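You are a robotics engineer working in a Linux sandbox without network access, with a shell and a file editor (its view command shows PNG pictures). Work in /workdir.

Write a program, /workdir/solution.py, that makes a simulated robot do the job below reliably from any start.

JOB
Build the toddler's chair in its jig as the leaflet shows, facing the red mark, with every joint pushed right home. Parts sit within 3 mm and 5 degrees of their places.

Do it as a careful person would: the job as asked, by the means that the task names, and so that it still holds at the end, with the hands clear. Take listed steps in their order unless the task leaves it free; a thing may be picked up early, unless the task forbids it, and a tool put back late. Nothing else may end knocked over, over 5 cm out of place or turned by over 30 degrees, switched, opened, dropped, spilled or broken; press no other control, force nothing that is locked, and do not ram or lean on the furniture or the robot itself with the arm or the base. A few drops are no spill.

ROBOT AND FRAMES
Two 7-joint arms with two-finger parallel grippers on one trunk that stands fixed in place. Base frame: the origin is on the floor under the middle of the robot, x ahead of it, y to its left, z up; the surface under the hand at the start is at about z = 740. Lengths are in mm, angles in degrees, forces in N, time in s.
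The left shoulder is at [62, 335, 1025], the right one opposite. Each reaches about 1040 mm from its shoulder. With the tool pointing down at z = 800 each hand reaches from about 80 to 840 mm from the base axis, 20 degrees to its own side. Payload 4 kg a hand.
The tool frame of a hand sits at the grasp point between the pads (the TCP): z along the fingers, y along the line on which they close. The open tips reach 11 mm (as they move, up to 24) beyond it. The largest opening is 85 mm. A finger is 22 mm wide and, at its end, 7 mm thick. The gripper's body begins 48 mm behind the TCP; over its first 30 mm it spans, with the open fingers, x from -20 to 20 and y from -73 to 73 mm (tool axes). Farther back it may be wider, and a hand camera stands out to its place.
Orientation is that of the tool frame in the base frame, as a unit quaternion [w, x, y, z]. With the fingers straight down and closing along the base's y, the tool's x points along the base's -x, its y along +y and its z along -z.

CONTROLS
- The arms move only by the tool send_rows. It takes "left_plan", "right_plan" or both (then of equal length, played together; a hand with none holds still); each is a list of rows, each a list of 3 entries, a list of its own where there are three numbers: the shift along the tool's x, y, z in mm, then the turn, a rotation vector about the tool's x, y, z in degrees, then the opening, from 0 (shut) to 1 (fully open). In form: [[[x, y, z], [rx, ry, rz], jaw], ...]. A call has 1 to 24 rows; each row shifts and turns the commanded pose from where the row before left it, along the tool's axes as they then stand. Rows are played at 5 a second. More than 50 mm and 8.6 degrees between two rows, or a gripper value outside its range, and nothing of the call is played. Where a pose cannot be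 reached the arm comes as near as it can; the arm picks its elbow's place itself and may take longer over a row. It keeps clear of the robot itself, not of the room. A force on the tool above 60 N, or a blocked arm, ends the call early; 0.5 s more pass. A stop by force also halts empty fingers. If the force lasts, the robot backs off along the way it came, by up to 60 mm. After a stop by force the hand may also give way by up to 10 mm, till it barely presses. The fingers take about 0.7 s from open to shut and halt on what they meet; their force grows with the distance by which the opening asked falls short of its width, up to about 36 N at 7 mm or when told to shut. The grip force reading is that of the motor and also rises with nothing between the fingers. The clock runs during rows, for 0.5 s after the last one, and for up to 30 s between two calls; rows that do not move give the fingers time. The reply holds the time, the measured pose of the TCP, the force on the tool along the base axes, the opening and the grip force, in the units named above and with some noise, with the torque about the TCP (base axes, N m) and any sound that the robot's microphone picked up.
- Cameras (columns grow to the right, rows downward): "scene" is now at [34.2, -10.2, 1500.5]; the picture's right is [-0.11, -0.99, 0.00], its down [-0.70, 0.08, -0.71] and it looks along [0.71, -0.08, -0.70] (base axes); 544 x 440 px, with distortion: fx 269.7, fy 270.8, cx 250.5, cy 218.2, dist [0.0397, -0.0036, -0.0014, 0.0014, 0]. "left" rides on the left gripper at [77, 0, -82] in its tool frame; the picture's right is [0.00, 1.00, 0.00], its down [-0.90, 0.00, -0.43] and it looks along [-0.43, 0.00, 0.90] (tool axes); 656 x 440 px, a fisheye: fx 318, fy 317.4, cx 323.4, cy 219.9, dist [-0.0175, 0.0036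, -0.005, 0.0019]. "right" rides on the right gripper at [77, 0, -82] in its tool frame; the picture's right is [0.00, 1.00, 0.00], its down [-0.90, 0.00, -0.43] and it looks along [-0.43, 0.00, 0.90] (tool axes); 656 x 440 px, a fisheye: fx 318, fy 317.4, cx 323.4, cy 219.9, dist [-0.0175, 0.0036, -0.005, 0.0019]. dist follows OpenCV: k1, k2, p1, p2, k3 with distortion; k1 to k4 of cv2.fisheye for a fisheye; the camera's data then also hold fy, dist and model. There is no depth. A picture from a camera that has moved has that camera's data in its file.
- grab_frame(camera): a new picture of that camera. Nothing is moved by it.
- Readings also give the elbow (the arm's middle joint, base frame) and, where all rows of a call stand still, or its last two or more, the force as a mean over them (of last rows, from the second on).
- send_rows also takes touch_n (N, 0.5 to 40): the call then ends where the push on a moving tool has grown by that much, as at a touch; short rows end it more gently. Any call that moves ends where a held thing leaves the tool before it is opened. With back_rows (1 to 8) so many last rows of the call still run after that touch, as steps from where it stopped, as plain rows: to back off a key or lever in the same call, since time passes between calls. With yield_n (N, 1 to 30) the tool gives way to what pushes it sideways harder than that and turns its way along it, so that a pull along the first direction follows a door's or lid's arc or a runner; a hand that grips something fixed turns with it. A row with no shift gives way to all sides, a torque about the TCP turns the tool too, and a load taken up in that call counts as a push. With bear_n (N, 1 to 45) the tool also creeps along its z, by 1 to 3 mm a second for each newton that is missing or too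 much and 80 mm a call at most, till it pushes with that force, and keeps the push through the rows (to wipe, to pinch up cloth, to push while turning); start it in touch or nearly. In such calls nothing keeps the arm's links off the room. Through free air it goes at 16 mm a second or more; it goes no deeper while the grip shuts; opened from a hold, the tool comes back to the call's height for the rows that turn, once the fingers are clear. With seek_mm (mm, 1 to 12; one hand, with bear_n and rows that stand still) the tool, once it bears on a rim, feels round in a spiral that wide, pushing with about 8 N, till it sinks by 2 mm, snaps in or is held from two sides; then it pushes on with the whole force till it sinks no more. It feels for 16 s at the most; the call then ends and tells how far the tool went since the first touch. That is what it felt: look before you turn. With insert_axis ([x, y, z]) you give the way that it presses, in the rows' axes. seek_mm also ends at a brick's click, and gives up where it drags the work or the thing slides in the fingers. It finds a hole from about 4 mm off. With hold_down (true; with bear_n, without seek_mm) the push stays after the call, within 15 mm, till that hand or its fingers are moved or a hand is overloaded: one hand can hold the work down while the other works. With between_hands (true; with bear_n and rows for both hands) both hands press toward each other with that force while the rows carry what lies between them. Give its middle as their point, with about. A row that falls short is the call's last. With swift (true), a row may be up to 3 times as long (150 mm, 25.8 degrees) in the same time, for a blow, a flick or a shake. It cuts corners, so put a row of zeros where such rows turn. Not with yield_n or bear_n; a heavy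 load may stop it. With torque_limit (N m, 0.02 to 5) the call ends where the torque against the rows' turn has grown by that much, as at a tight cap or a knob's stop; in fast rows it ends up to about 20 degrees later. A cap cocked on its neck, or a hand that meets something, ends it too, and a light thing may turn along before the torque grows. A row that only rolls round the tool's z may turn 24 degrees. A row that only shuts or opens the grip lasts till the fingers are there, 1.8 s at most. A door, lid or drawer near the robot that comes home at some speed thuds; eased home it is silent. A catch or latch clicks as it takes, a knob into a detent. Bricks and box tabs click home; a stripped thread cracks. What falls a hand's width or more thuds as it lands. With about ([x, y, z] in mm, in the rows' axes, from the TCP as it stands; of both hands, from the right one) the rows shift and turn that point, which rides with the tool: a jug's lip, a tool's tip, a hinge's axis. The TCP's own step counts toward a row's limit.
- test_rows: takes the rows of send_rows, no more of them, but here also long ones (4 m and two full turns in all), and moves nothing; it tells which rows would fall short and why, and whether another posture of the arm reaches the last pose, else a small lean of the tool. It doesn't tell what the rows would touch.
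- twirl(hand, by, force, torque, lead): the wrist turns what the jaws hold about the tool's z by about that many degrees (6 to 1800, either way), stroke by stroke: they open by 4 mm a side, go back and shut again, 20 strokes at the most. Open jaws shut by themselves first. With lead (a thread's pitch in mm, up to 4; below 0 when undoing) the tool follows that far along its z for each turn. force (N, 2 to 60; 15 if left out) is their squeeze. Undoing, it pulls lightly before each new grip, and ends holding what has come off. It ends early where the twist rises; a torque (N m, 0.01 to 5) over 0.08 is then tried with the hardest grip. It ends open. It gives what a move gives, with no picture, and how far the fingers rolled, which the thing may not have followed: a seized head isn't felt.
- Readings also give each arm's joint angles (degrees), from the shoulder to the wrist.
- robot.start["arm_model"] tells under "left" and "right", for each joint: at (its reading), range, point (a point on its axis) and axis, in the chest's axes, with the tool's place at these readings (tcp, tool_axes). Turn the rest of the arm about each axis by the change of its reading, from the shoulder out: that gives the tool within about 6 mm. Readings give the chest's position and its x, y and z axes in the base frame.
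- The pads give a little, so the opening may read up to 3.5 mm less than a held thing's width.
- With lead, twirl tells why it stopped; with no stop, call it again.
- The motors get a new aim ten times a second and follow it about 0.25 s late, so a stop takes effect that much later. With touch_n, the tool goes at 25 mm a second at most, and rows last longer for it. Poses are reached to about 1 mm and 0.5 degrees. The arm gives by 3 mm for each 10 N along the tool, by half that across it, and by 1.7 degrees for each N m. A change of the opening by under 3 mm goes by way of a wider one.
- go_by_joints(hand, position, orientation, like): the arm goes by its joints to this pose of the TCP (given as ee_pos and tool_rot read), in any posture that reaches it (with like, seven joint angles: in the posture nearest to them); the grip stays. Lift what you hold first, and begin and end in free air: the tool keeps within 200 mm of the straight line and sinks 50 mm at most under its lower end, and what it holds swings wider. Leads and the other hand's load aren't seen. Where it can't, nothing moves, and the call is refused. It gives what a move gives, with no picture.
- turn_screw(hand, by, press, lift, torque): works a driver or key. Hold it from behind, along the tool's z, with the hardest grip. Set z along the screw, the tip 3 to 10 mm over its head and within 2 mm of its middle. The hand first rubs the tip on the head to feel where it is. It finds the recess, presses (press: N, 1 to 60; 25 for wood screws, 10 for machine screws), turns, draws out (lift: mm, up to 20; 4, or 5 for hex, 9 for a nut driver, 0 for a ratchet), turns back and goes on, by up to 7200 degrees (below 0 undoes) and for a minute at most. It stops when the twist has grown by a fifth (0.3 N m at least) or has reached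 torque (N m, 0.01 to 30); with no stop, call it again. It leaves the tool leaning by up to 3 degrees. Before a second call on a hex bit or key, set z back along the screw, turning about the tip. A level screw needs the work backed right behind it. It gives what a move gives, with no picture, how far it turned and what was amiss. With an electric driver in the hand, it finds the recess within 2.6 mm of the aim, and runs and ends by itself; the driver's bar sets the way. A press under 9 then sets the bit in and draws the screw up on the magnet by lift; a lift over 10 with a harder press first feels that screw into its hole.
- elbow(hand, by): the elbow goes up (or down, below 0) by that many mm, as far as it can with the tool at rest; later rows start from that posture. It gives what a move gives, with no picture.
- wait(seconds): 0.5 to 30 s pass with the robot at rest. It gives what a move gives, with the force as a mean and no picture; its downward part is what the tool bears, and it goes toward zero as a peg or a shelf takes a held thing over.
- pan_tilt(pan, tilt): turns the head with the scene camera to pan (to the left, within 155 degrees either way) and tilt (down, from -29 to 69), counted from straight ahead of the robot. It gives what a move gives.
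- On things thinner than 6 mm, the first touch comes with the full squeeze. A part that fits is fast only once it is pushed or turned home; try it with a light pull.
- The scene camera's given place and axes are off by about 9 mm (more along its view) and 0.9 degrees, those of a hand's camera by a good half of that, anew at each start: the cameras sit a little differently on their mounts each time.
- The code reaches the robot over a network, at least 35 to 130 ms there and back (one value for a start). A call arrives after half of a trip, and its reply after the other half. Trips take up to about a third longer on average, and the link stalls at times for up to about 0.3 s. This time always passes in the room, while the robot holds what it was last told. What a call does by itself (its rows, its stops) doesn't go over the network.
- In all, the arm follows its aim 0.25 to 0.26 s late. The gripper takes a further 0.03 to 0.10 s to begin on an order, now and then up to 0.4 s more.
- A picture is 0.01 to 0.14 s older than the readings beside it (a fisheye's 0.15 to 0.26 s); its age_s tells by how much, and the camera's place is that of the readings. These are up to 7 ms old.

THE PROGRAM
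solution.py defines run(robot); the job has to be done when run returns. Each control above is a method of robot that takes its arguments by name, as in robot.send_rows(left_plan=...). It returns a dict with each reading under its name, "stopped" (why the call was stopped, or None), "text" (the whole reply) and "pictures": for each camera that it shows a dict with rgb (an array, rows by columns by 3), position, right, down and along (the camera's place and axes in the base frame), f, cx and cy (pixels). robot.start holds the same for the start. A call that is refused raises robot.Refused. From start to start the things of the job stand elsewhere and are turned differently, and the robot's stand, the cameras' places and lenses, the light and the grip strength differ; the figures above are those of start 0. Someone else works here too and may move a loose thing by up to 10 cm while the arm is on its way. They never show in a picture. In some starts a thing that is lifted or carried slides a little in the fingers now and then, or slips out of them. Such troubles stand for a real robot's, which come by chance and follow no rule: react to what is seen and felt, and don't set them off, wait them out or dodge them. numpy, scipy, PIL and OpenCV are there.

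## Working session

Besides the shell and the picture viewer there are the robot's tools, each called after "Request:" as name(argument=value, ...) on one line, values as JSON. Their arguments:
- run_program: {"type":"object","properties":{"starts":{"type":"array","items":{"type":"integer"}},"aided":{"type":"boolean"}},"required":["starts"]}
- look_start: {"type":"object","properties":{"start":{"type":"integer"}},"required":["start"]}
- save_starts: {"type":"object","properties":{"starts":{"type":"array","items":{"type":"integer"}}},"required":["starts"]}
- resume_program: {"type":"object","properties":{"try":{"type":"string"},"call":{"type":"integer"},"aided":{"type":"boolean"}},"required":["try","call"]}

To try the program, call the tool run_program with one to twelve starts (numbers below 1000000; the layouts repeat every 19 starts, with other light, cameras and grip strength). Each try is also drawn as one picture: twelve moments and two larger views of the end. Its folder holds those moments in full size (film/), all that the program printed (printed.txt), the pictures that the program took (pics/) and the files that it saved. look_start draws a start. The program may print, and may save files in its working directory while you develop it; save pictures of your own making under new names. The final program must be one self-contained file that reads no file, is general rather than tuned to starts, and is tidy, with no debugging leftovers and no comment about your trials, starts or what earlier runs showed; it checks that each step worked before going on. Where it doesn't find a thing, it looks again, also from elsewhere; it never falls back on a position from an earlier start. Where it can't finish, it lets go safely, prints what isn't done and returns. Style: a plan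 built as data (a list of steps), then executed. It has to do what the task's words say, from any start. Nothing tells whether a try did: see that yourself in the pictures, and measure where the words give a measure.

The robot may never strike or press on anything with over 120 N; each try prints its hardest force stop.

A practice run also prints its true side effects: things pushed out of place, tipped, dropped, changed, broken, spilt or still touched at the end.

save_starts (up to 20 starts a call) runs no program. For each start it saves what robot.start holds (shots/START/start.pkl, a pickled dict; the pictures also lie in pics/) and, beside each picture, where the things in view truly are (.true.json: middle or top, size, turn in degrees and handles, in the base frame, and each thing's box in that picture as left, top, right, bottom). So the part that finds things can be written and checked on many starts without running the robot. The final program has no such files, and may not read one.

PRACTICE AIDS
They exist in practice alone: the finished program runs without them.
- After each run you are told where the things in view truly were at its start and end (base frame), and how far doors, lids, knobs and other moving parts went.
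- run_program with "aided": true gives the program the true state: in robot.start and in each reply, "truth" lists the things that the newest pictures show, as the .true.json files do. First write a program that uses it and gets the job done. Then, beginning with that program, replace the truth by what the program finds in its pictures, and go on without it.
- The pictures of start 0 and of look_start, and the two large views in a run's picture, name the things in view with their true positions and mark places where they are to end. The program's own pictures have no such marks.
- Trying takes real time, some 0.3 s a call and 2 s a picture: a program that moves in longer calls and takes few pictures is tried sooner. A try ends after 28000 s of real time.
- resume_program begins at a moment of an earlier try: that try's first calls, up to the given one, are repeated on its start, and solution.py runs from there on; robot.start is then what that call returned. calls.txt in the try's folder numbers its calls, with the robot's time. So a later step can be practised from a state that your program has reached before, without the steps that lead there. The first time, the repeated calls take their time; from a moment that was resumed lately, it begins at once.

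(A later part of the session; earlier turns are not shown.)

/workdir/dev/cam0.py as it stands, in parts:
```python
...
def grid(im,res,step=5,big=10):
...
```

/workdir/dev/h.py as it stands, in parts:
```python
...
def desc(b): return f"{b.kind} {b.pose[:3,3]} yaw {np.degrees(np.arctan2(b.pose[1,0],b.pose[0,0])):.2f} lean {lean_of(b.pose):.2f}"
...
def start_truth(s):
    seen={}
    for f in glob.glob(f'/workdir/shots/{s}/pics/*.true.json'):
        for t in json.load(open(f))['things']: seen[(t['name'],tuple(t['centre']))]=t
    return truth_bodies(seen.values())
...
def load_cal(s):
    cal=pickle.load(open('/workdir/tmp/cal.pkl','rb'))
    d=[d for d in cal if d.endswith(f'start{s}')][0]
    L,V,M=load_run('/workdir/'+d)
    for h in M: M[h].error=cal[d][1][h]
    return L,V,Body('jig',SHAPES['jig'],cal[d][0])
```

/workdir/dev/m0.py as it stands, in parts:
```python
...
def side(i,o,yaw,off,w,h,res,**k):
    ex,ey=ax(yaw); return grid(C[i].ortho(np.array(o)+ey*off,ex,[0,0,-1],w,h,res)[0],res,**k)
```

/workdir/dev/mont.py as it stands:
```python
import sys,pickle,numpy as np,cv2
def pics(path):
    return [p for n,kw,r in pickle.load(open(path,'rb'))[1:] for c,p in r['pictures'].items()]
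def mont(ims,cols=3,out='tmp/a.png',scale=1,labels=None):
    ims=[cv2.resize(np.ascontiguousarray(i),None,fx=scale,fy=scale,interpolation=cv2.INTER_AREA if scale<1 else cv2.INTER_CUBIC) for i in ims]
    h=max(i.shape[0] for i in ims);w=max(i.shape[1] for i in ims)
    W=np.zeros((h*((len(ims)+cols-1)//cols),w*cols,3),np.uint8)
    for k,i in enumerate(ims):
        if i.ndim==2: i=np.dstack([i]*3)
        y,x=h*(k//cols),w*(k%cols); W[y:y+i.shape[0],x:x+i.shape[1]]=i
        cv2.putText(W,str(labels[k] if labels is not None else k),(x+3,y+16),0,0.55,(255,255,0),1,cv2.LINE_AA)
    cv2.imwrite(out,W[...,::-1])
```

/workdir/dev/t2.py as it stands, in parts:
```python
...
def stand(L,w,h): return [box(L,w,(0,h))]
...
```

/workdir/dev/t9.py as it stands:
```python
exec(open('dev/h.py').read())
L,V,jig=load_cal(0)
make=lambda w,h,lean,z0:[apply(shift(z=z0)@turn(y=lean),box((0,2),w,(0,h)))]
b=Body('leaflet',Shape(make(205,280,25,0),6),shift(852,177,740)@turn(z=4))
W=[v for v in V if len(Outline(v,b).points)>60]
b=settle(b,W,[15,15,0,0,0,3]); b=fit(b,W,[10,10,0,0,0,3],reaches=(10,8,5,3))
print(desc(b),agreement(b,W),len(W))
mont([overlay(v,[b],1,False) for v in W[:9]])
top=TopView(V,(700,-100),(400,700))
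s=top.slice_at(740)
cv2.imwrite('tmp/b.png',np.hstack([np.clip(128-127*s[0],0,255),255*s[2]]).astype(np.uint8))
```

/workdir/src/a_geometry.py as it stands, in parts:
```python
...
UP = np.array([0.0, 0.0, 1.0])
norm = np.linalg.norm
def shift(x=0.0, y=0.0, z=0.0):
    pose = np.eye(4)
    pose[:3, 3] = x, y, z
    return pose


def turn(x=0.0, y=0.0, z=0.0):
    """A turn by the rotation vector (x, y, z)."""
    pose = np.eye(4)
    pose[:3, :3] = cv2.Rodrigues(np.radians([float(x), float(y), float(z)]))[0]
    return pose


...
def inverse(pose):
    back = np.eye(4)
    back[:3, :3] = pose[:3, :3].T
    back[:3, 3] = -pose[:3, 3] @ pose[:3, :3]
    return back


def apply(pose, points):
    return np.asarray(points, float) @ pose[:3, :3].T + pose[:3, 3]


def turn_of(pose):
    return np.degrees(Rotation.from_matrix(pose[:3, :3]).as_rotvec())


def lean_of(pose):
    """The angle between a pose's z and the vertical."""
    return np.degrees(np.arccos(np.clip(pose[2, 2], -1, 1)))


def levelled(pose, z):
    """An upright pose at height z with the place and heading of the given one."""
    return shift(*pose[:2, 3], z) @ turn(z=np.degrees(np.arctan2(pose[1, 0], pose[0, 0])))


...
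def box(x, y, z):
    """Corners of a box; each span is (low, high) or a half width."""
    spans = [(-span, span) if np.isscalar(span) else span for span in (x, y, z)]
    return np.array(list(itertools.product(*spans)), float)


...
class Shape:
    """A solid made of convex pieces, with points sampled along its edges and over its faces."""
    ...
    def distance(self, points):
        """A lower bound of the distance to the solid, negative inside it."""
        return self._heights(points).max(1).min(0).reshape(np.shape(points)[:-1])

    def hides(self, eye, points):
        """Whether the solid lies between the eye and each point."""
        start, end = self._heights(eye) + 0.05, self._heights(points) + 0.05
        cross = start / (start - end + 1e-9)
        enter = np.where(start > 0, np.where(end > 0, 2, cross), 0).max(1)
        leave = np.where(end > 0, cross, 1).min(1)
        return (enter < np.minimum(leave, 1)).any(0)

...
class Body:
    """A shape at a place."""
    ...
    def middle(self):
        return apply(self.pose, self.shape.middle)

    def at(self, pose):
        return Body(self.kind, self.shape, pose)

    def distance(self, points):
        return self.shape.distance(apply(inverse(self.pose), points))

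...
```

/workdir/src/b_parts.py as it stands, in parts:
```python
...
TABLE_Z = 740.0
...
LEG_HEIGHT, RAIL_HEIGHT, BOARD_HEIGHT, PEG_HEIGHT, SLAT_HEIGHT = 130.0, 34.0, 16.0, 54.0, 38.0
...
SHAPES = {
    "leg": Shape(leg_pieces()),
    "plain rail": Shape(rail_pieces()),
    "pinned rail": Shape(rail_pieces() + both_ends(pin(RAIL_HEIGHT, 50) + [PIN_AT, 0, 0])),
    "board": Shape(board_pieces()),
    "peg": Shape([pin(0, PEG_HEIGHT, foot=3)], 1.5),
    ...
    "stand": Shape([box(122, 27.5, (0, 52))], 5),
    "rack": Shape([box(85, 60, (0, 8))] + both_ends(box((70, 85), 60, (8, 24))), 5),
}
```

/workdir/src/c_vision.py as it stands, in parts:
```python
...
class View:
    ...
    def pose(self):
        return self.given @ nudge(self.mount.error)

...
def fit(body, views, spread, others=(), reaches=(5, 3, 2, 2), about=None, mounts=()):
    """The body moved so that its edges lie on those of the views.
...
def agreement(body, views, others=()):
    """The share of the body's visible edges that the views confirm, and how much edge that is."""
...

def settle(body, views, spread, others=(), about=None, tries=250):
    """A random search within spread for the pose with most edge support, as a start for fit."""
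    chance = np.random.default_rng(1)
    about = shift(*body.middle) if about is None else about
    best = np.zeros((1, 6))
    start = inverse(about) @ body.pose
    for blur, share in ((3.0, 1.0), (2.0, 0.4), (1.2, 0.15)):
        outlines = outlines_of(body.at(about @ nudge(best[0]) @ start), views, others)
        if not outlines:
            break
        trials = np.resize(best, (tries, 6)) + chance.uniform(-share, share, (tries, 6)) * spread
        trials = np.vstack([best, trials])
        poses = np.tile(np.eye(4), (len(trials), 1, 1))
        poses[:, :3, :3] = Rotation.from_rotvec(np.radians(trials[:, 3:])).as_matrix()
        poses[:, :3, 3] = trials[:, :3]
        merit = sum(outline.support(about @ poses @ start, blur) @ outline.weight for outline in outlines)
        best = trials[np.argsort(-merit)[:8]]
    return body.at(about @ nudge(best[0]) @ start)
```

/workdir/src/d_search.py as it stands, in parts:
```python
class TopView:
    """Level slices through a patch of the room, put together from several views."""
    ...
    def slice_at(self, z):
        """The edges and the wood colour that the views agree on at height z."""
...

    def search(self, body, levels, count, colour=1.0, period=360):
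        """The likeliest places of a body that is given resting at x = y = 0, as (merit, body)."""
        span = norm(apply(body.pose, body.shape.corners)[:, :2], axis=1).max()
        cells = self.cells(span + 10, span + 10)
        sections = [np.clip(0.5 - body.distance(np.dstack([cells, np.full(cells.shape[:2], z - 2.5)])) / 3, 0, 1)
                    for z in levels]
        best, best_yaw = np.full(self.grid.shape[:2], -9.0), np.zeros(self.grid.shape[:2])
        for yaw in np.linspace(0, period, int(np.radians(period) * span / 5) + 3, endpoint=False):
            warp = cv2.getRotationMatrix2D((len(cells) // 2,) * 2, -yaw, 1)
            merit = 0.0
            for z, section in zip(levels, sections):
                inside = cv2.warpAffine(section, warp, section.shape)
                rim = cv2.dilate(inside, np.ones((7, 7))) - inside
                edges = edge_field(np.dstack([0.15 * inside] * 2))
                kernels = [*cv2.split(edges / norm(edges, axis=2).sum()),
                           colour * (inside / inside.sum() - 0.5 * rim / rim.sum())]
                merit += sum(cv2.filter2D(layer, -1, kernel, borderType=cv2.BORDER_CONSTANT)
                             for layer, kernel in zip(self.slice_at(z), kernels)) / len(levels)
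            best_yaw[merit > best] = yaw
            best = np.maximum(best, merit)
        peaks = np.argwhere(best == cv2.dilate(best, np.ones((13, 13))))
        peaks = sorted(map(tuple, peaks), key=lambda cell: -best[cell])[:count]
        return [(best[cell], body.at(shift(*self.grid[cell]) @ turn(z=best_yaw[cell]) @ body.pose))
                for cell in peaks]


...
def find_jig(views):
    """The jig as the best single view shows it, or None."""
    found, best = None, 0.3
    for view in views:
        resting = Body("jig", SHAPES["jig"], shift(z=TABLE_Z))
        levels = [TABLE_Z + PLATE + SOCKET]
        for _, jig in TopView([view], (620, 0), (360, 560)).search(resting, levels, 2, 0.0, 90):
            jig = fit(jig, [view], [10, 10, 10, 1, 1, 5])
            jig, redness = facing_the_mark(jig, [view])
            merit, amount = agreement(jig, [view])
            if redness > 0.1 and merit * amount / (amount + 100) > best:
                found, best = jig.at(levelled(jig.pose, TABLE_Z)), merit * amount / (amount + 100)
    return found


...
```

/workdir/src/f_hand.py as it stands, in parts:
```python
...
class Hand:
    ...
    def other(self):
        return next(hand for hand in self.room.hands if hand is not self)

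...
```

View /workdir/tmp/a.png

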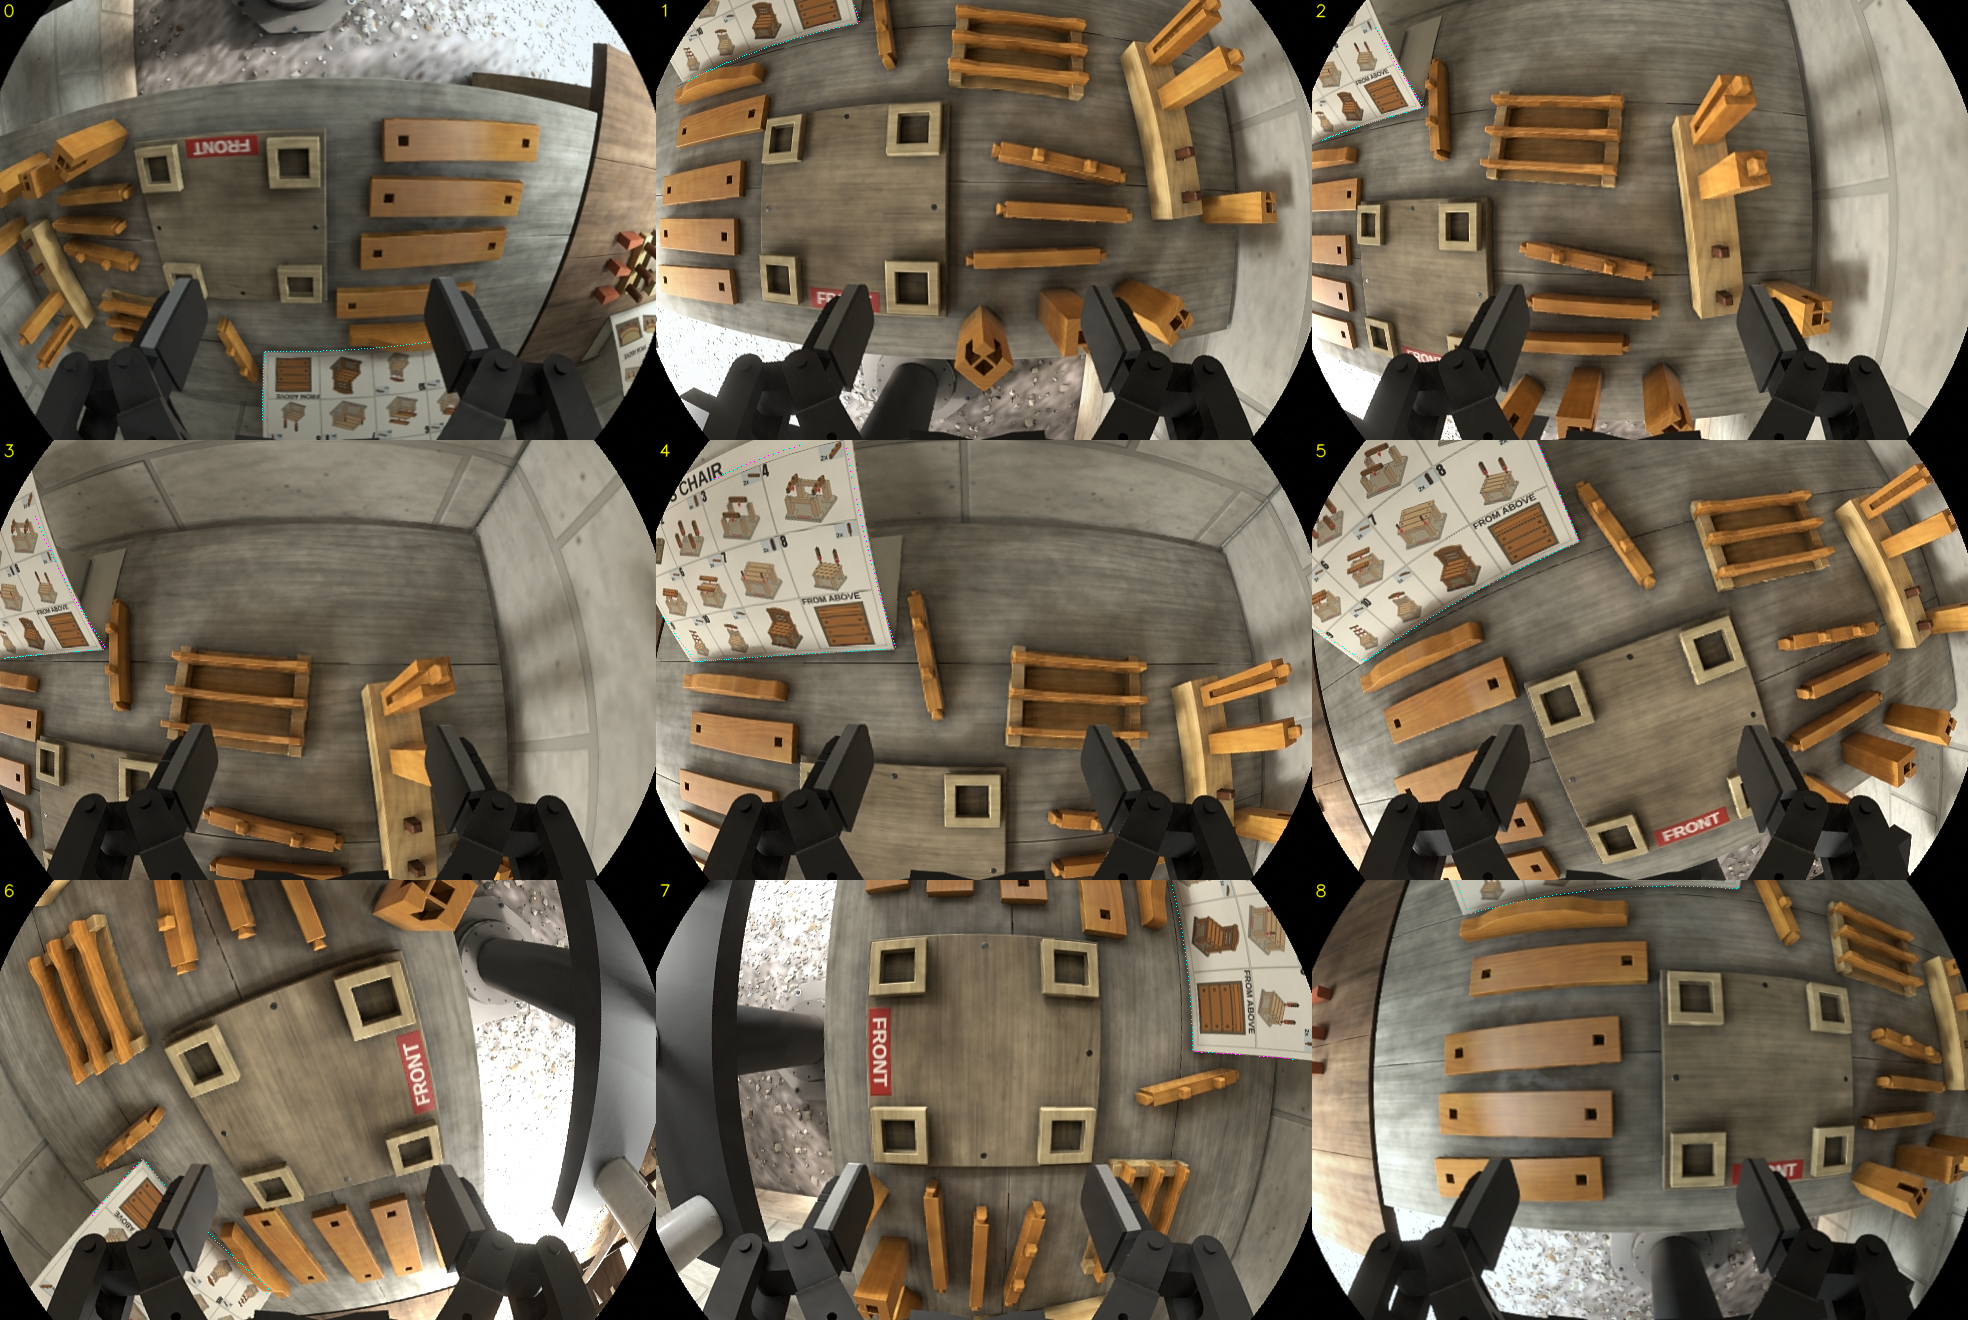

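View /workdir/tmp/b.png

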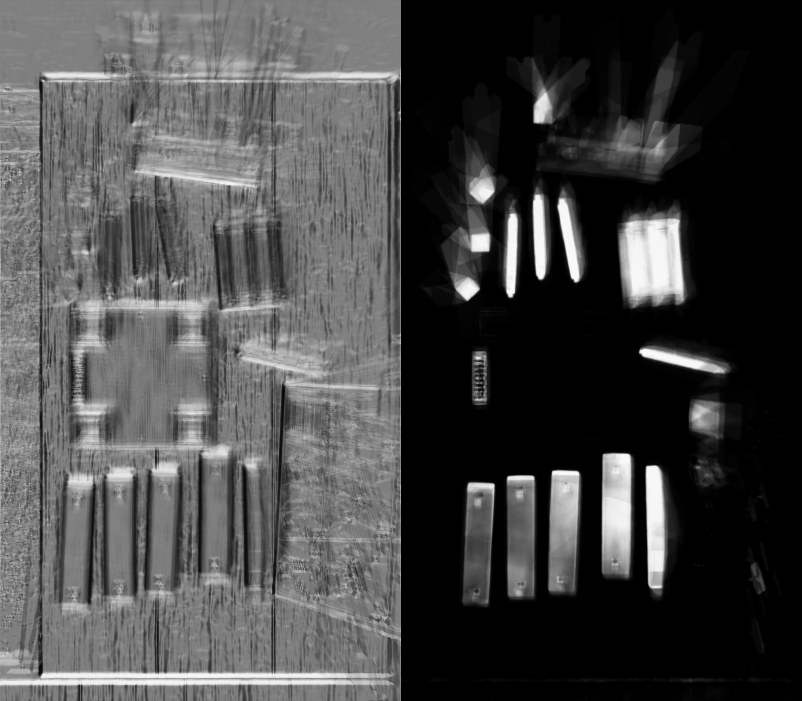

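```bash
cd /workdir; cat >> dev/t9.py <<'E'
from scipy.optimize import minimize
for w,h,lean in [(210,297,25),(210,297,23),(210,297,22),(210,297,21),(210,297,20),(210,297,18),(210,290,22),(210,304,22),(207,297,22),(213,297,22),(210,280,20),(210,290,20)]:
    c=Body('leaflet',Shape(make(w,h,lean,0),6),b.pose); c=fit(c,W,[10,10,2,0,0,3],reaches=(8,5,3,2)); print(w,h,lean,desc(c),agreement(c,W))
E
python dev/t9.py
```

```text
leaflet [856.6  170.64 740.  ] yaw 2.88 lean 0.00 (np.float64(0.6081999613454862), np.float64(1006.4420868147766)) 15
210 297 25 leaflet [855.79 175.53 741.4 ] yaw 2.79 lean 0.00 (np.float64(0.6594087982413883), np.float64(971.3643953873546))
210 297 23 leaflet [855.76 175.5  741.5 ] yaw 2.77 lean 0.00 (np.float64(0.6428862133309955), np.float64(969.234992390252))
210 297 22 leaflet [855.84 175.47 741.32] yaw 2.79 lean 0.00 (np.float64(0.6313061052075378), np.float64(969.4433984405755))
210 297 21 leaflet [855.84 175.43 741.32] yaw 2.79 lean 0.00 (np.float64(0.6169052718393518), np.float64(970.286908926896))
210 297 20 leaflet [855.79 175.42 741.43] yaw 2.79 lean 0.00 (np.float64(0.6093182064428333), np.float64(971.566159785968))
210 297 18 leaflet [855.69 175.46 741.62] yaw 2.78 lean 0.00 (np.float64(0.5996790320122102), np.float64(970.6093707244651))
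210 290 22 leaflet [855.85 175.47 741.28] yaw 2.79 lean 0.00 (np.float64(0.6286867442920256), np.float64(976.2472399923412))
210 304 22 leaflet [855.85 175.46 741.3 ] yaw 2.79 lean 0.00 (np.float64(0.636937098862199), np.float64(958.7272449515445))
207 297 22 leaflet [855.89 172.49 741.53] yaw 2.78 lean 0.00 (np.float64(0.6288763905659632), np.float64(967.2447126926957))
213 297 22 leaflet [855.86 178.44 741.  ] yaw 2.79 lean 0.00 (np.float64(0.6110029810033667), np.float64(971.5935803612757))
210 280 20 leaflet [856.59 175.48 739.33] yaw 2.83 lean 0.00 (np.float64(0.5657096378513079), np.float64(1021.1658803981553))
210 290 20 leaflet [855.9  175.45 741.14] yaw 2.80 lean 0.00 (np.float64(0.6035352283542007), np.float64(975.2054422539625))
```

```bash
cd /workdir; python - <<'E'
s=open('src/b_parts.py').read()
s=s.replace('''(8, 24))), 5),
}
''','''(8, 24))), 5),
    "leaflet": Shape([apply(shift(z=1.4) @ turn(y=25), box((0, 2), 210, (0, 297)))], 6),
    "wall": Shape([box(1000, (-200, 0), (0, 2000))], 500),
}

# How the kit is laid out: each kind with its number, the height of its foot over the table, and
# the heights over that foot at which its outline shows best.
KIT = [("stand", 1, 0, [52]), ("post", 2, 6, [181, 140]), ("leg", 4, 0, [130]), ("slat", 3, 8, [30]),
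       ("pinned rail", 2, 0, [34]), ("plain rail", 2, 0, [34]), ("top rail", 1, 0, [32]),
       ("board", 4, 0, [16]), ("peg", 2, 26, [52]), ("leaflet", 1, 0, [4])]
''')
open('src/b_parts.py','w').write(s)
s=open('src/a_geometry.py').read()
s=s.replace('''    def hides(self, eye, points):
        off_ray''','''    def overlaps(self, other):
        """Whether a good share of either body lies within the other."""
        if norm(self.middle - other.middle) > self.shape.radius + other.shape.radius:
            return False
        return any((a.distance(apply(b.pose, b.shape.skin)) < -1.5).mean() > 0.05
                   for a, b in ((self, other), (other, self)))

    def hides(self, eye, points):
        off_ray''')
open('src/a_geometry.py','w').write(s)
s=open('src/d_search.py').read()
s+='''def lookalikes(body):
    """The body and those that differ from it only in slots, grooves or pins."""
    poses = [body.pose]
    if body.kind in ("leg", "post"):
        poses = [body.pose @ turn(z=yaw) for yaw in (0, 90, 180, 270)]
    if body.kind == "leg":
        poses += [pose @ shift(z=LEG_HEIGHT) @ turn(x=180) for pose in poses]
    if body.kind in ("plain rail", "pinned rail"):
        return [part("plain rail", body.pose), part("pinned rail", body.pose),
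                part("pinned rail", body.pose @ shift(z=RAIL_HEIGHT) @ turn(x=180))]
    return [body.at(pose) for pose in poses]


def identify(body, views, others):
    """The one of its lookalikes for which the views hold most evidence."""
    def evidence(option):
        share, amount = agreement(option, views, others)
        return (share - 0.35) * amount

    options = lookalikes(body)
    return max(options, key=evidence) if len(options) > 1 else body


def find_kit(views, jig):
    """The parts of the kit and their holders, as far as the views show them."""
    top = TopView(views, (jig.middle[0] + 130, jig.middle[1]), (370, 600))
    found = []
    for kind, count, foot, levels in KIT:
        resting = part(kind, shift(z=TABLE_Z + foot))
        colour = {"stand": 0.3, "leaflet": 0.0}.get(kind, 1.0)
        period = {"leg": 90, "post": 90, "peg": 90, "leaflet": 360}.get(kind, 180)
        rivals = [body for body in found if not foot or body.kind != "stand"] + [jig]
        options = []
        for _, body in top.search(resting, TABLE_Z + foot + np.array(levels), count + 12, colour, period):
            if len(options) < count + 4 and not any(map(body.overlaps, rivals)):
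                body = identify(fit(body, views, [4, 4, 0, 0, 0, 4], found), views, found)
                body = fit(body, views, [2, 2, 0, 0, 0, 2], found, (2, 2))
                options.append((agreement(body, views, found)[0], body))
        chosen = []
        for share, body in sorted(options, key=lambda option: -option[0]):
            if len(chosen) < count and share > 0.4 and body.kind == kind and not any(map(body.overlaps, chosen)):
                chosen.append(body)
            elif DEBUG and body.kind == kind and share > 0.35 and not any(map(body.overlaps, chosen)): print('   next',round(share,2),desc(body))
        found += chosen
    return found


def find_wall(views, jig):
    """The wall along the table's right edge, which is the strongest long line on that side."""
    top = TopView(views, (jig.middle[0] + 150, jig.middle[1] - 600), (320, 300))
    lines = -top.slice_at(TABLE_Z)[0].mean(1)
    edge = top.grid[lines > 0.75 * lines.max(), 0, 1].max()
    return part("wall", shift(jig.middle[0], edge - 8))


'''
open('src/d_search.py','w').write(s)
s=open('src/b_parts.py').read()
s+='''def part(kind, pose):
    return Body(kind, SHAPES[kind], pose)


'''
s=s.replace("[4])]\n\ndef part","[4])]\n\n\ndef part")
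open('src/b_parts.py','w').write(s)
E
cat > dev/t8.py <<'E'
exec(open('dev/h.py').read())
DEBUG=True
from collections import Counter
for s in map(int,sys.argv[1:]):
    L,V,jig=load_cal(s); T=start_truth(s)
    t=time.time()
    F=find_kit(V,jig); wall=find_wall(V,jig)
    c=Counter(b.kind for b in F)
    print('START',s,'t',round(time.time()-t),'missing',{k:n-c[k] for k,n,*_ in KIT if n!=c[k]},'wall',round(wall.pose[1,3]-jig.pose[1,3]),'min agr',min((round(agreement(b,V,[x for x in F if x is not b])[0],2),b.kind) for b in F))
    for b in F:
        if b.kind=='leaflet': print('   ',desc(b),b.pose[:2,3]-jig.pose[:2,3])
        X=[x for x in T if x.kind==b.kind]
        if not X: continue
        x=min(X,key=lambda x:norm(x.middle-b.middle)); per={'leg':360,'post':360,'peg':90}.get(b.kind,180)
        dy=(turn_of(inverse(x.pose)@b.pose)[2]+per/2)%per-per/2
        if norm(x.pose[:2,3]-b.pose[:2,3])>1.5 or abs(dy)>2.5: print('   off',desc(b),round(norm(x.pose[:2,3]-b.pose[:2,3]),1),round(dy,1))
    pickle.dump([(b.kind,b.pose) for b in [jig,wall]+F],open(f'tmp/kit{s}.pkl','wb'))
E
export OMP_NUM_THREADS=1; python dev/t8.py 0 1 2 3 4 5 6 7 8 > tmp/o1 2>&1 & python dev/t8.py 9 10 11 12 13 14 15 16 17 18 > tmp/o2 2>&1; wait; cat tmp/o1 tmp/o2
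```

```text
   next 0.59 stand [ 654.21 -475.19  740.  ] yaw 7.20 lean 0.00
   next 0.75 pinned rail [855.39 -79.12 740.  ] yaw 12.89 lean 0.00
   next 0.72 pinned rail [ 634.22 -317.49  740.  ] yaw 79.75 lean 0.00
   next 0.53 leaflet [851.4  268.82 740.  ] yaw 2.76 lean 0.00
   next 0.36 leaflet [855.81 176.76 740.  ] yaw -177.05 lean 0.00
START 0 t 56 missing {'plain rail': 2} wall -612 min agr (np.float64(0.63), 'leaflet')
   off post [ 723.94 -466.53  746.  ] yaw 7.64 lean 0.00 0.5 90.6
   off pinned rail [ 574.45 -324.99  774.  ] yaw 87.46 lean 180.00 60.0 -0.0
   off pinned rail [ 520.24 -288.57  774.  ] yaw 91.32 lean 180.00 117.5 -0.0
    leaflet [592.15 549.19 740.  ] yaw 90.01 lean 0.00 [ 12.43 593.99]
   next 0.69 pinned rail [ 431.35 -481.27  740.  ] yaw 122.53 lean 0.00
   next 0.67 pinned rail [773.58 -26.76 740.  ] yaw 74.98 lean 0.00
START 1 t 38 missing {'plain rail': 2} wall -612 min agr (np.float64(0.59), 'post')
   off pinned rail [ 523.25 -274.14  774.  ] yaw 89.49 lean 180.00 226.1 -0.0
   off pinned rail [ 574.66 -245.96  774.  ] yaw 84.60 lean 180.00 274.9 -0.0
    leaflet [594.52 596.57 740.  ] yaw 89.92 lean 0.00 [ 15.25 591.51]
   next 0.38 slat [713.69 269.2  748.  ] yaw 89.57 lean 0.00
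   next 0.71 pinned rail [ 584.52 -254.13  740.  ] yaw 86.78 lean 0.00
   next 0.73 leaflet [573.99 597.8  740.  ] yaw 90.12 lean 0.00
   next 0.52 leaflet [788.   174.88 740.  ] yaw -0.46 lean 0.00
START 2 t 38 missing {'plain rail': 1} wall -610 min agr (np.float64(0.6), 'post')
   off pinned rail [ 534.91 -275.08  774.  ] yaw 85.81 lean 180.00 53.4 -0.0
    leaflet [544.42 597.76 740.  ] yaw 90.07 lean 0.00 [ 14.43 592.28]
   next 0.49 stand [ 654.99 -430.12  740.  ] yaw -0.07 lean 0.00
   next 0.69 pinned rail [ 692.07 -530.6   740.  ] yaw -0.71 lean 0.00
   next 0.62 leaflet [893.48 187.86 740.  ] yaw -1.83 lean 0.00
   next 0.39 leaflet [891.93 136.93 740.  ] yaw -1.86 lean 0.00
   next 0.38 leaflet [890.46  90.77 740.  ] yaw -1.80 lean 0.00
START 3 t 37 missing {'plain rail': 1} wall -610 min agr (np.float64(0.64), 'post')
   off post [ 725.25 -429.86  746.  ] yaw -0.14 lean 0.00 0.3 89.9
   off pinned rail [ 585.09 -266.59  774.  ] yaw 71.61 lean 180.00 83.9 0.0
   off board [678.1  363.77 740.  ] yaw 100.82 lean 0.00 1.5 -0.2
    leaflet [639.81 596.9  740.  ] yaw 90.32 lean 0.00 [  9.92 591.71]
   next 0.64 pinned rail [734.77  12.55 740.  ] yaw 111.00 lean 0.00
   next 0.63 pinned rail [ 653.98 -277.99  740.  ] yaw 84.80 lean 0.00
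   next 0.38 plain rail [753.97 301.89 740.  ] yaw 101.11 lean 0.00
   next 0.37 top rail [750.67 -20.17 740.  ] yaw 110.49 lean 0.00
   next 0.39 board [586.78 454.29 740.  ] yaw 85.94 lean 0.00
   next 0.48 leaflet [818.42 204.73 740.  ] yaw 0.13 lean 0.00
START 4 t 39 missing {'plain rail': 2} wall -612 min agr (np.float64(0.54), 'leaflet')
   off pinned rail [ 375.25 -263.04  774.  ] yaw 80.33 lean 180.00 279.1 0.0
   off pinned rail [ 563.5  -292.57  774.  ] yaw 97.90 lean 180.00 91.7 -0.0
   off board [675.19 334.62 740.  ] yaw 87.62 lean 0.00 1.6 -0.4
    leaflet [542.32 593.48 740.  ] yaw 90.46 lean 0.00 [ 12.62 588.4 ]
   next 0.75 pinned rail [ 541.45 -166.72  774.  ] yaw 99.13 lean 180.00
   next 0.74 pinned rail [ 467.63 -195.18  774.  ] yaw 91.48 lean 180.00
   next 0.39 board [550.5  554.84 740.  ] yaw 96.77 lean 0.00
   next 0.4 peg [ 626.82 -476.26  766.  ] yaw -0.17 lean 0.00
   next 0.35 leaflet [816.76 270.17 740.  ] yaw 178.54 lean 0.00
START 5 t 37 missing {'plain rail': 2} wall -602 min agr (np.float64(0.66), 'leaflet')
    leaflet [544.06 695.16 740.  ] yaw 90.16 lean 0.00 [ 14.47 589.83]
   next 0.47 stand [ 606.32 -475.07  740.  ] yaw 13.23 lean 0.00
   next 0.36 slat [ 954.74 -326.08  748.  ] yaw 44.21 lean 0.00
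   next 0.7 pinned rail [774.59   7.42 740.  ] yaw 88.22 lean 0.00
START 6 t 32 missing {'plain rail': 1} wall -602 min agr (np.float64(0.69), 'slat')
   off post [ 606.54 -475.07  746.  ] yaw 13.56 lean 0.00 0.5 90.6
   off pinned rail [ 506.36 -290.02  774.  ] yaw 91.77 lean 180.00 399.8 0.0
   off peg [ 479.93 -505.08  766.  ] yaw 15.85 lean 0.00 0.1 2.9
    leaflet [591.28 552.25 740.  ] yaw -90.18 lean 0.00 [ 11.45 597.18]
   next 0.7 pinned rail [ 615.4  -185.81  740.  ] yaw 86.30 lean 0.00
   next 0.69 pinned rail [851.23 -88.09 740.  ] yaw 92.07 lean 0.00
   next 0.53 leaflet [819.1  304.57 740.  ] yaw -0.16 lean 0.00
START 7 t 31 missing {'plain rail': 2, 'top rail': 1} wall -612 min agr (np.float64(0.64), 'post')
   off pinned rail [ 571.57 -178.85  774.  ] yaw 86.35 lean 180.00 43.9 0.0
   off pinned rail [ 458.37 -173.65  774.  ] yaw 93.51 lean 180.00 157.0 0.0
    leaflet [543.14 698.46 740.  ] yaw -89.94 lean 0.00 [ 13.47 593.75]
   next 0.48 leaflet [814.99 243.22 740.  ] yaw -0.11 lean 0.00
START 8 t 33 missing {} wall -612 min agr (np.float64(0.54), 'post')
   off leg [ 406.49 -411.76  740.  ] yaw -121.99 lean 0.00 1.5 -1.0
   off pinned rail [ 855.38 -264.89  740.  ] yaw 127.07 lean 0.00 1.8 0.1
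   off peg [ 546.37 -420.18  766.  ] yaw 2.83 lean 0.00 1.4 -3.2
   off peg [ 491.59 -425.86  766.  ] yaw 4.29 lean 0.00 1.6 -1.7
    leaflet [543.87 599.88 740.  ] yaw 90.27 lean 0.00 [ 12.98 594.74]
   next 0.39 slat [705.73 273.27 748.  ] yaw 90.94 lean 0.00
   next 0.71 pinned rail [ 575.96 -271.33  740.  ] yaw 87.44 lean 0.00
   next 0.5 leaflet [798.28 293.18 740.  ] yaw -3.39 lean 0.00
START 9 t 37 missing {'plain rail': 1} wall -612 min agr (np.float64(0.6), 'board')
   off pinned rail [ 528.88 -260.86  774.  ] yaw 90.00 lean 180.00 48.2 0.0
   off peg [ 492.   -427.03  766.  ] yaw -5.70 lean 0.00 0.0 3.3
   off peg [ 546.27 -435.46  766.  ] yaw -4.15 lean 0.00 0.5 4.8
    leaflet [691.22 597.38 740.  ] yaw 90.31 lean 0.00 [161.18 592.18]
   next 0.71 pinned rail [ 623.26 -268.49  740.  ] yaw 81.45 lean 0.00
   next 0.71 pinned rail [ 680.37 -275.06  740.  ] yaw 95.08 lean 0.00
   next 0.72 leaflet [545.76 601.56 740.  ] yaw -89.97 lean 0.00
   next 0.53 leaflet [868.97 204.98 740.  ] yaw -0.06 lean 0.00
   next 0.5 leaflet [1077.28 -290.45  740.  ] yaw 0.05 lean 0.00
START 10 t 39 missing {'plain rail': 2} wall -602 min agr (np.float64(0.62), 'post')
   off pinned rail [ 575.67 -269.62  774.  ] yaw 88.65 lean 180.00 48.3 -0.0
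   off pinned rail [ 510.94 -272.97  774.  ] yaw 82.12 lean 180.00 113.1 0.0
   off peg [ 584.98 -413.26  766.  ] yaw -1.06 lean 0.00 0.3 2.9
    leaflet [589.42 598.46 740.  ] yaw 90.00 lean 0.00 [  9.9  593.31]
   next 0.46 stand [ 752.3  -397.82  740.  ] yaw -0.27 lean 0.00
   next 0.68 pinned rail [ 482.62 -352.83  740.  ] yaw 1.60 lean 0.00
   next 0.6 leaflet [863.5  257.48 740.  ] yaw -1.48 lean 0.00
START 11 t 38 missing {'plain rail': 1} wall -612 min agr (np.float64(0.63), 'leaflet')
   off pinned rail [ 452.96 -247.3   774.  ] yaw 61.55 lean 180.00 109.9 0.0
    leaflet [591.25 598.24 740.  ] yaw 89.99 lean 0.00 [ 11.79 593.31]
START 12 t 36 missing {} wall -602 min agr (np.float64(0.62), 'post')
   off post [ 574.17 -327.01  746.  ] yaw 5.34 lean 0.00 0.2 89.3
   off peg [ 444.94 -339.22  766.  ] yaw 2.88 lean 0.00 1.2 -3.1
   off peg [ 499.47 -334.14  766.  ] yaw 2.94 lean 0.00 0.5 -3.1
    leaflet [544.08 699.72 740.  ] yaw 90.23 lean 0.00 [ 14.09 594.25]
   next 0.59 stand [ 660.05 -344.26  740.  ] yaw 1.51 lean 0.00
   next 0.37 post [ 729.21 -315.44  746.  ] yaw 2.85 lean 0.00
   next 0.7 pinned rail [ 609.04 -167.25  740.  ] yaw 85.13 lean 0.00
   next 0.69 pinned rail [ 672.66 -166.57  740.  ] yaw 103.74 lean 0.00
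   next 0.51 leaflet [753.81 702.59 740.  ] yaw -90.06 lean 0.00
   next 0.51 leaflet [639.87 702.62 740.  ] yaw -90.01 lean 0.00
   next 0.42 leaflet [850.9  342.69 740.  ] yaw 0.99 lean 0.00
START 13 t 52 missing {'plain rail': 2} wall -612 min agr (np.float64(0.57), 'leaflet')
   off post [ 730.04 -342.55  746.  ] yaw 2.11 lean 0.00 0.6 91.1
   off pinned rail [ 558.94 -120.39  774.  ] yaw 87.01 lean 180.00 68.4 -0.0
   off pinned rail [ 470.58 -191.28  774.  ] yaw 88.90 lean 180.00 140.5 0.0
   off peg [ 600.06 -345.7   766.  ] yaw 3.81 lean 0.00 0.3 2.8
    leaflet [851.68 298.82 740.  ] yaw 0.88 lean 0.00 [271.98 193.5 ]
   next 0.68 pinned rail [837.37 -65.67 740.  ] yaw 94.74 lean 0.00
   next 0.41 board [502.93 457.87 740.  ] yaw 88.50 lean 0.00
   next 0.57 peg [ 528.58 -574.78  766.  ] yaw -0.42 lean 0.00
   next 0.45 leaflet [1126.92 -371.87  740.  ] yaw 0.07 lean 0.00
START 14 t 38 missing {'plain rail': 1} wall -612 min agr (np.float64(0.56), 'leaflet')
   off pinned rail [ 572.49 -278.    774.  ] yaw 96.32 lean 180.00 138.5 -0.0
    leaflet [641.69 599.13 740.  ] yaw -90.40 lean 0.00 [ 12.18 594.15]
   next 0.45 stand [ 673.78 -461.9   740.  ] yaw 4.06 lean 0.00
   next 0.54 peg [ 685.43 -606.79  766.  ] yaw -0.04 lean 0.00
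   next 0.68 leaflet [539.47 551.85 740.  ] yaw -89.74 lean 0.00
   next 0.57 leaflet [869.23 154.65 740.  ] yaw -0.14 lean 0.00
   next 0.35 leaflet [379.82 329.21 740.  ] yaw 0.39 lean 0.00
START 15 t 30 missing {} wall -612 min agr (np.float64(0.6), 'post')
    leaflet [590.5  549.04 740.  ] yaw 90.25 lean 0.00 [ 10.79 593.96]
   next 0.49 stand [ 626.19 -425.16  740.  ] yaw 1.24 lean 0.00
   next 0.41 slat [708.52 267.37 748.  ] yaw 92.40 lean 0.00
   next 0.68 pinned rail [796.26 -86.69 740.  ] yaw 123.68 lean 0.00
   next 0.44 peg [ 783.21 -428.64  766.  ] yaw 0.94 lean 0.00
   next 0.38 leaflet [798.64 255.76 740.  ] yaw 179.03 lean 0.00
START 16 t 31 missing {'plain rail': 1} wall -612 min agr (np.float64(0.65), 'post')
   off pinned rail [ 729.75 -513.78  774.  ] yaw 1.66 lean 180.00 304.0 0.0
   off board [673.9  315.52 740.  ] yaw 92.77 lean 0.00 1.8 -0.2
    leaflet [541.07 599.62 740.  ] yaw -90.05 lean 0.00 [ 11.55 594.54]
   next 0.59 leaflet [802.33 184.4  740.  ] yaw 3.38 lean 0.00
START 17 t 31 missing {} wall -610 min agr (np.float64(0.59), 'slat')
   off post [ 690.27 -444.15  746.  ] yaw 28.25 lean 0.00 0.3 90.3
   off peg [ 624.46 -479.46  766.  ] yaw 31.74 lean 0.00 0.6 3.7
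   off peg [ 576.14 -505.69  766.  ] yaw 32.12 lean 0.00 0.3 4.1
    leaflet [658.38 599.83 740.  ] yaw -90.13 lean 0.00 [128.28 595.04]
   next 0.5 stand [ 597.69 -440.64  740.  ] yaw 6.72 lean 0.00
   next 0.66 pinned rail [ 909.65 -250.49  740.  ] yaw 18.83 lean 0.00
   next 0.53 board [481.89 320.42 740.  ] yaw 94.37 lean 0.00
   next 0.58 leaflet [821.75 141.79 740.  ] yaw 0.01 lean 0.00
START 18 t 30 missing {'plain rail': 1} wall -612 min agr (np.float64(0.63), 'slat')
   off pinned rail [ 524.54 -250.98  774.  ] yaw 85.76 lean 180.00 66.0 -0.0
   off peg [ 585.41 -442.28  766.  ] yaw 3.94 lean 0.00 0.5 -3.1
    leaflet [567.16 598.01 740.  ] yaw 89.89 lean 0.00 [ 37.5  592.74]
```

```bash
cd /workdir; python - <<'E'
s=open('src/d_search.py').read()
a=s.index('def lookalikes'); b=s.index('def find_wall')
s=s[:a]+'''def lookalikes(body):
    """The bodies that rest as this one does and differ from it only in slots, grooves or pins."""
    options = [body]
    if body.kind in ("leg", "post"):
        options = [body.at(body.pose @ turn(z=yaw)) for yaw in (0, 90, 180, 270)]
    if body.kind == "leg":
        options += [leg.at(leg.pose @ shift(z=LEG_HEIGHT) @ turn(y=180)) for leg in options]
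    if body.kind in ("plain rail", "pinned rail"):
        options = [part("plain rail", body.pose), part("pinned rail", body.pose)]
        if lean_of(body.pose) > 45:
            options.append(part("pinned rail", body.pose @ shift(z=RAIL_HEIGHT) @ turn(y=180)))
    return options


def identify(body, views, others):
    """The one of its lookalikes for which the views hold most evidence."""
    options = lookalikes(body)
    return max(options, key=lambda option: evidence(option, views, others)) if len(options) > 1 else body


def find_kit(views, jig):
    """The parts of the kit and their holders, as far as the views show them."""
    top = TopView(views, (jig.middle[0] + 130, jig.middle[1]), (370, 600))
    found = []
    for kind, count, foot, levels in KIT:
        resting = part(kind, shift(z=TABLE_Z + foot))
        stands = [body for body in found if body.kind == "stand" and kind in ("post", "peg")]
        rivals = [body for body in [jig, *found] if body not in stands]
        options = []
        for body in top.search(resting, TABLE_Z + foot + np.array(levels), count + 16):
            held = all(stand.distance(body.pose[:3, 3] + 10 * UP) < -8 for stand in stands)
            if len(options) < count + 4 and held and not any(map(body.overlaps, rivals)):
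                body = identify(fit(body, views, [4, 4, 0, 0, 0, 4], found), views, found)
                body = fit(body, views, [2, 2, 0, 0, 0, 2], found, (2, 2))
                options.append((evidence(body, views, found), body))
        chosen = []
        for merit, body in sorted(options, key=lambda option: -option[0]):
            if len(chosen) < count and merit > 10 and body.kind == kind and not any(map(body.overlaps, chosen)):
                chosen.append(body); last=merit
            elif DEBUG and body.kind == kind and merit > 0.5*last and not any(map(body.overlaps, chosen)): print('   next',round(merit),round(last),desc(body))
        found += chosen
    slats = [body for body in found if body.kind == "slat"]
    if slats:
        rack = part("rack", levelled(slats[0].pose, TABLE_Z))
        rack.pose[:2, 3] = np.mean([slat.middle[:2] for slat in slats], 0)
        found.append(rack)
    return found


'''+s[b:]
s=s.replace('''    def search(self, body, levels, count, colour=1.0, period=360):
        """The likeliest places of a body that is given resting at x = y = 0, as (merit, body)."""
''','''    def search(self, body, levels, count):
        """A body that is given resting at x = y = 0, at its likeliest places."""
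        colour = {"jig": 0.0, "leaflet": 0.0, "stand": 0.3}.get(body.kind, 1.0)
        period = 360 if lean_of(body.pose) > 45 else 90 if body.kind in SQUARE + ("jig", "leaflet") else 180
''')
s=s.replace("np.linspace(0, period, int(","np.linspace(-period / 2, period / 2, int(")
s=s.replace('''        return [(best[cell], body.at(shift(*self.grid[cell]) @ turn(z=best_yaw[cell]) @ body.pose))
                for cell in peaks]''','''        return [body.at(shift(*self.grid[cell]) @ turn(z=best_yaw[cell]) @ body.pose) for cell in peaks]''')
s=s.replace('for _, jig in TopView([view], (620, 0), (360, 560)).search(resting, levels, 2, 0.0, 90):','for jig in TopView([view], (620, 0), (360, 560)).search(resting, levels, 2):')
s=s.replace('resting = Body("jig", SHAPES["jig"], shift(z=TABLE_Z))','resting = part("jig", shift(z=TABLE_Z))')
open('src/d_search.py','w').write(s)
s=open('src/b_parts.py').read()
s=s.replace('# How the kit is laid out','SQUARE = ("leg", "post", "peg")\n\n# How the kit is laid out')
open('src/b_parts.py','w').write(s)
s=open('src/c_vision.py').read()
s=s.replace('''def settle(''','''def evidence(body, views, others=()):
    """Above zero where the views confirm more of the body's edges than chance would."""
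    share, amount = agreement(body, views, others)
    return (share - 0.35) * amount


def settle(''')
open('src/c_vision.py','w').write(s)
s=open('dev/t8.py').read()
s=s.replace("if b.kind=='leaflet': print('   ',desc(b),b.pose[:2,3]-jig.pose[:2,3])","").replace("'min agr'","[(b.pose[:2,3]-jig.pose[:2,3]).round() for b in F if b.kind=='leaflet'],'min agr'").replace("abs(dy)>2.5","abs(dy)>5").replace(">1.5",">2").replace("(round(agreement(b,V,[x for x in F if x is not b])[0],2)","(round(float(agreement(b,V,[x for x in F if x is not b])[0]),2)").replace("for b in F))","for b in F if b.kind!='rack'))")
open('dev/t8.py','w').write(s)
E
export OMP_NUM_THREADS=1; python dev/t8.py 0 1 2 3 4 5 6 7 8 > tmp/o1 2>&1 & python dev/t8.py 9 10 11 12 13 14 15 16 17 18 > tmp/o2 2>&1; wait; cat tmp/o1 tmp/o2
```

```text
START 0 t 36 missing {} wall -612 [array([276., 220.])] min agr (0.66, 'leaflet')
   off post [ 723.94 -466.53  746.  ] yaw 7.66 lean 0.00 0.5 90.7
START 1 t 24 missing {} wall -612 [array([279., 221.])] min agr (0.6, 'leaflet')
START 2 t 25 missing {} wall -610 [array([258., 169.])] min agr (0.52, 'leaflet')
   off peg [ 540.82 -418.63  766.  ] yaw 5.01 lean 0.00 0.9 5.0
   next 100 185 stand [ 655.03 -430.12  740.  ] yaw -0.08 lean 0.00
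START 3 t 26 missing {} wall -610 [array([264., 183.])] min agr (0.61, 'leaflet')
   off post [ 725.26 -429.87  746.  ] yaw -0.12 lean 0.00 0.3 89.9
START 4 t 23 missing {} wall -612 [array([289., 200.])] min agr (0.48, 'leaflet')
START 5 t 23 missing {} wall -602 [array([287., 160.])] min agr (0.57, 'leaflet')
   off peg [ 507.31 -334.32  766.  ] yaw 3.34 lean 0.00 0.4 6.3
   off peg [ 562.47 -336.82  766.  ] yaw 3.36 lean 0.00 0.5 6.4
START 6 t 24 missing {'leaflet': 1} wall -602 [] min agr (0.7, 'pinned rail')
   off post [ 606.54 -475.07  746.  ] yaw 13.56 lean 0.00 0.5 90.6
START 7 t 25 missing {} wall -612 [array([289., 200.])] min agr (0.53, 'leaflet')
START 8 t 23 missing {} wall -612 [array([284., 238.])] min agr (0.48, 'leaflet')
START 9 t 24 missing {} wall -612 [array([268., 284.])] min agr (0.42, 'leaflet')
START 10 t 23 missing {} wall -602 [array([289., 200.])] min agr (0.53, 'leaflet')
START 11 t 24 missing {} wall -612 [array([284., 253.])] min agr (0.6, 'leaflet')
START 12 t 26 missing {} wall -602 [array([268., 296.])] min agr (0.49, 'leaflet')
   off post [ 574.17 -327.01  746.  ] yaw 5.32 lean 0.00 0.2 89.3
START 13 t 36 missing {} wall -612 [array([272., 194.])] min agr (0.57, 'leaflet')
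   off post [ 730.04 -342.55  746.  ] yaw 2.13 lean 0.00 0.6 91.1
START 14 t 23 missing {} wall -612 [array([ 497., -377.])] min agr (0.45, 'leaflet')
START 15 t 23 missing {} wall -612 [array([290., 200.])] min agr (0.57, 'leaflet')
   next 94 176 stand [ 626.22 -425.16  740.  ] yaw 1.24 lean 0.00
START 16 t 23 missing {} wall -612 [array([269., 247.])] min agr (0.53, 'leaflet')
START 17 t 24 missing {} wall -610 [array([272., 180.])] min agr (0.59, 'leaflet')
   off post [ 690.27 -444.14  746.  ] yaw 28.25 lean 0.00 0.3 90.3
   next 167 261 board [481.89 320.42 740.  ] yaw -85.63 lean 0.00
START 18 t 23 missing {} wall -612 [array([292., 137.])] min agr (0.58, 'leaflet')
```

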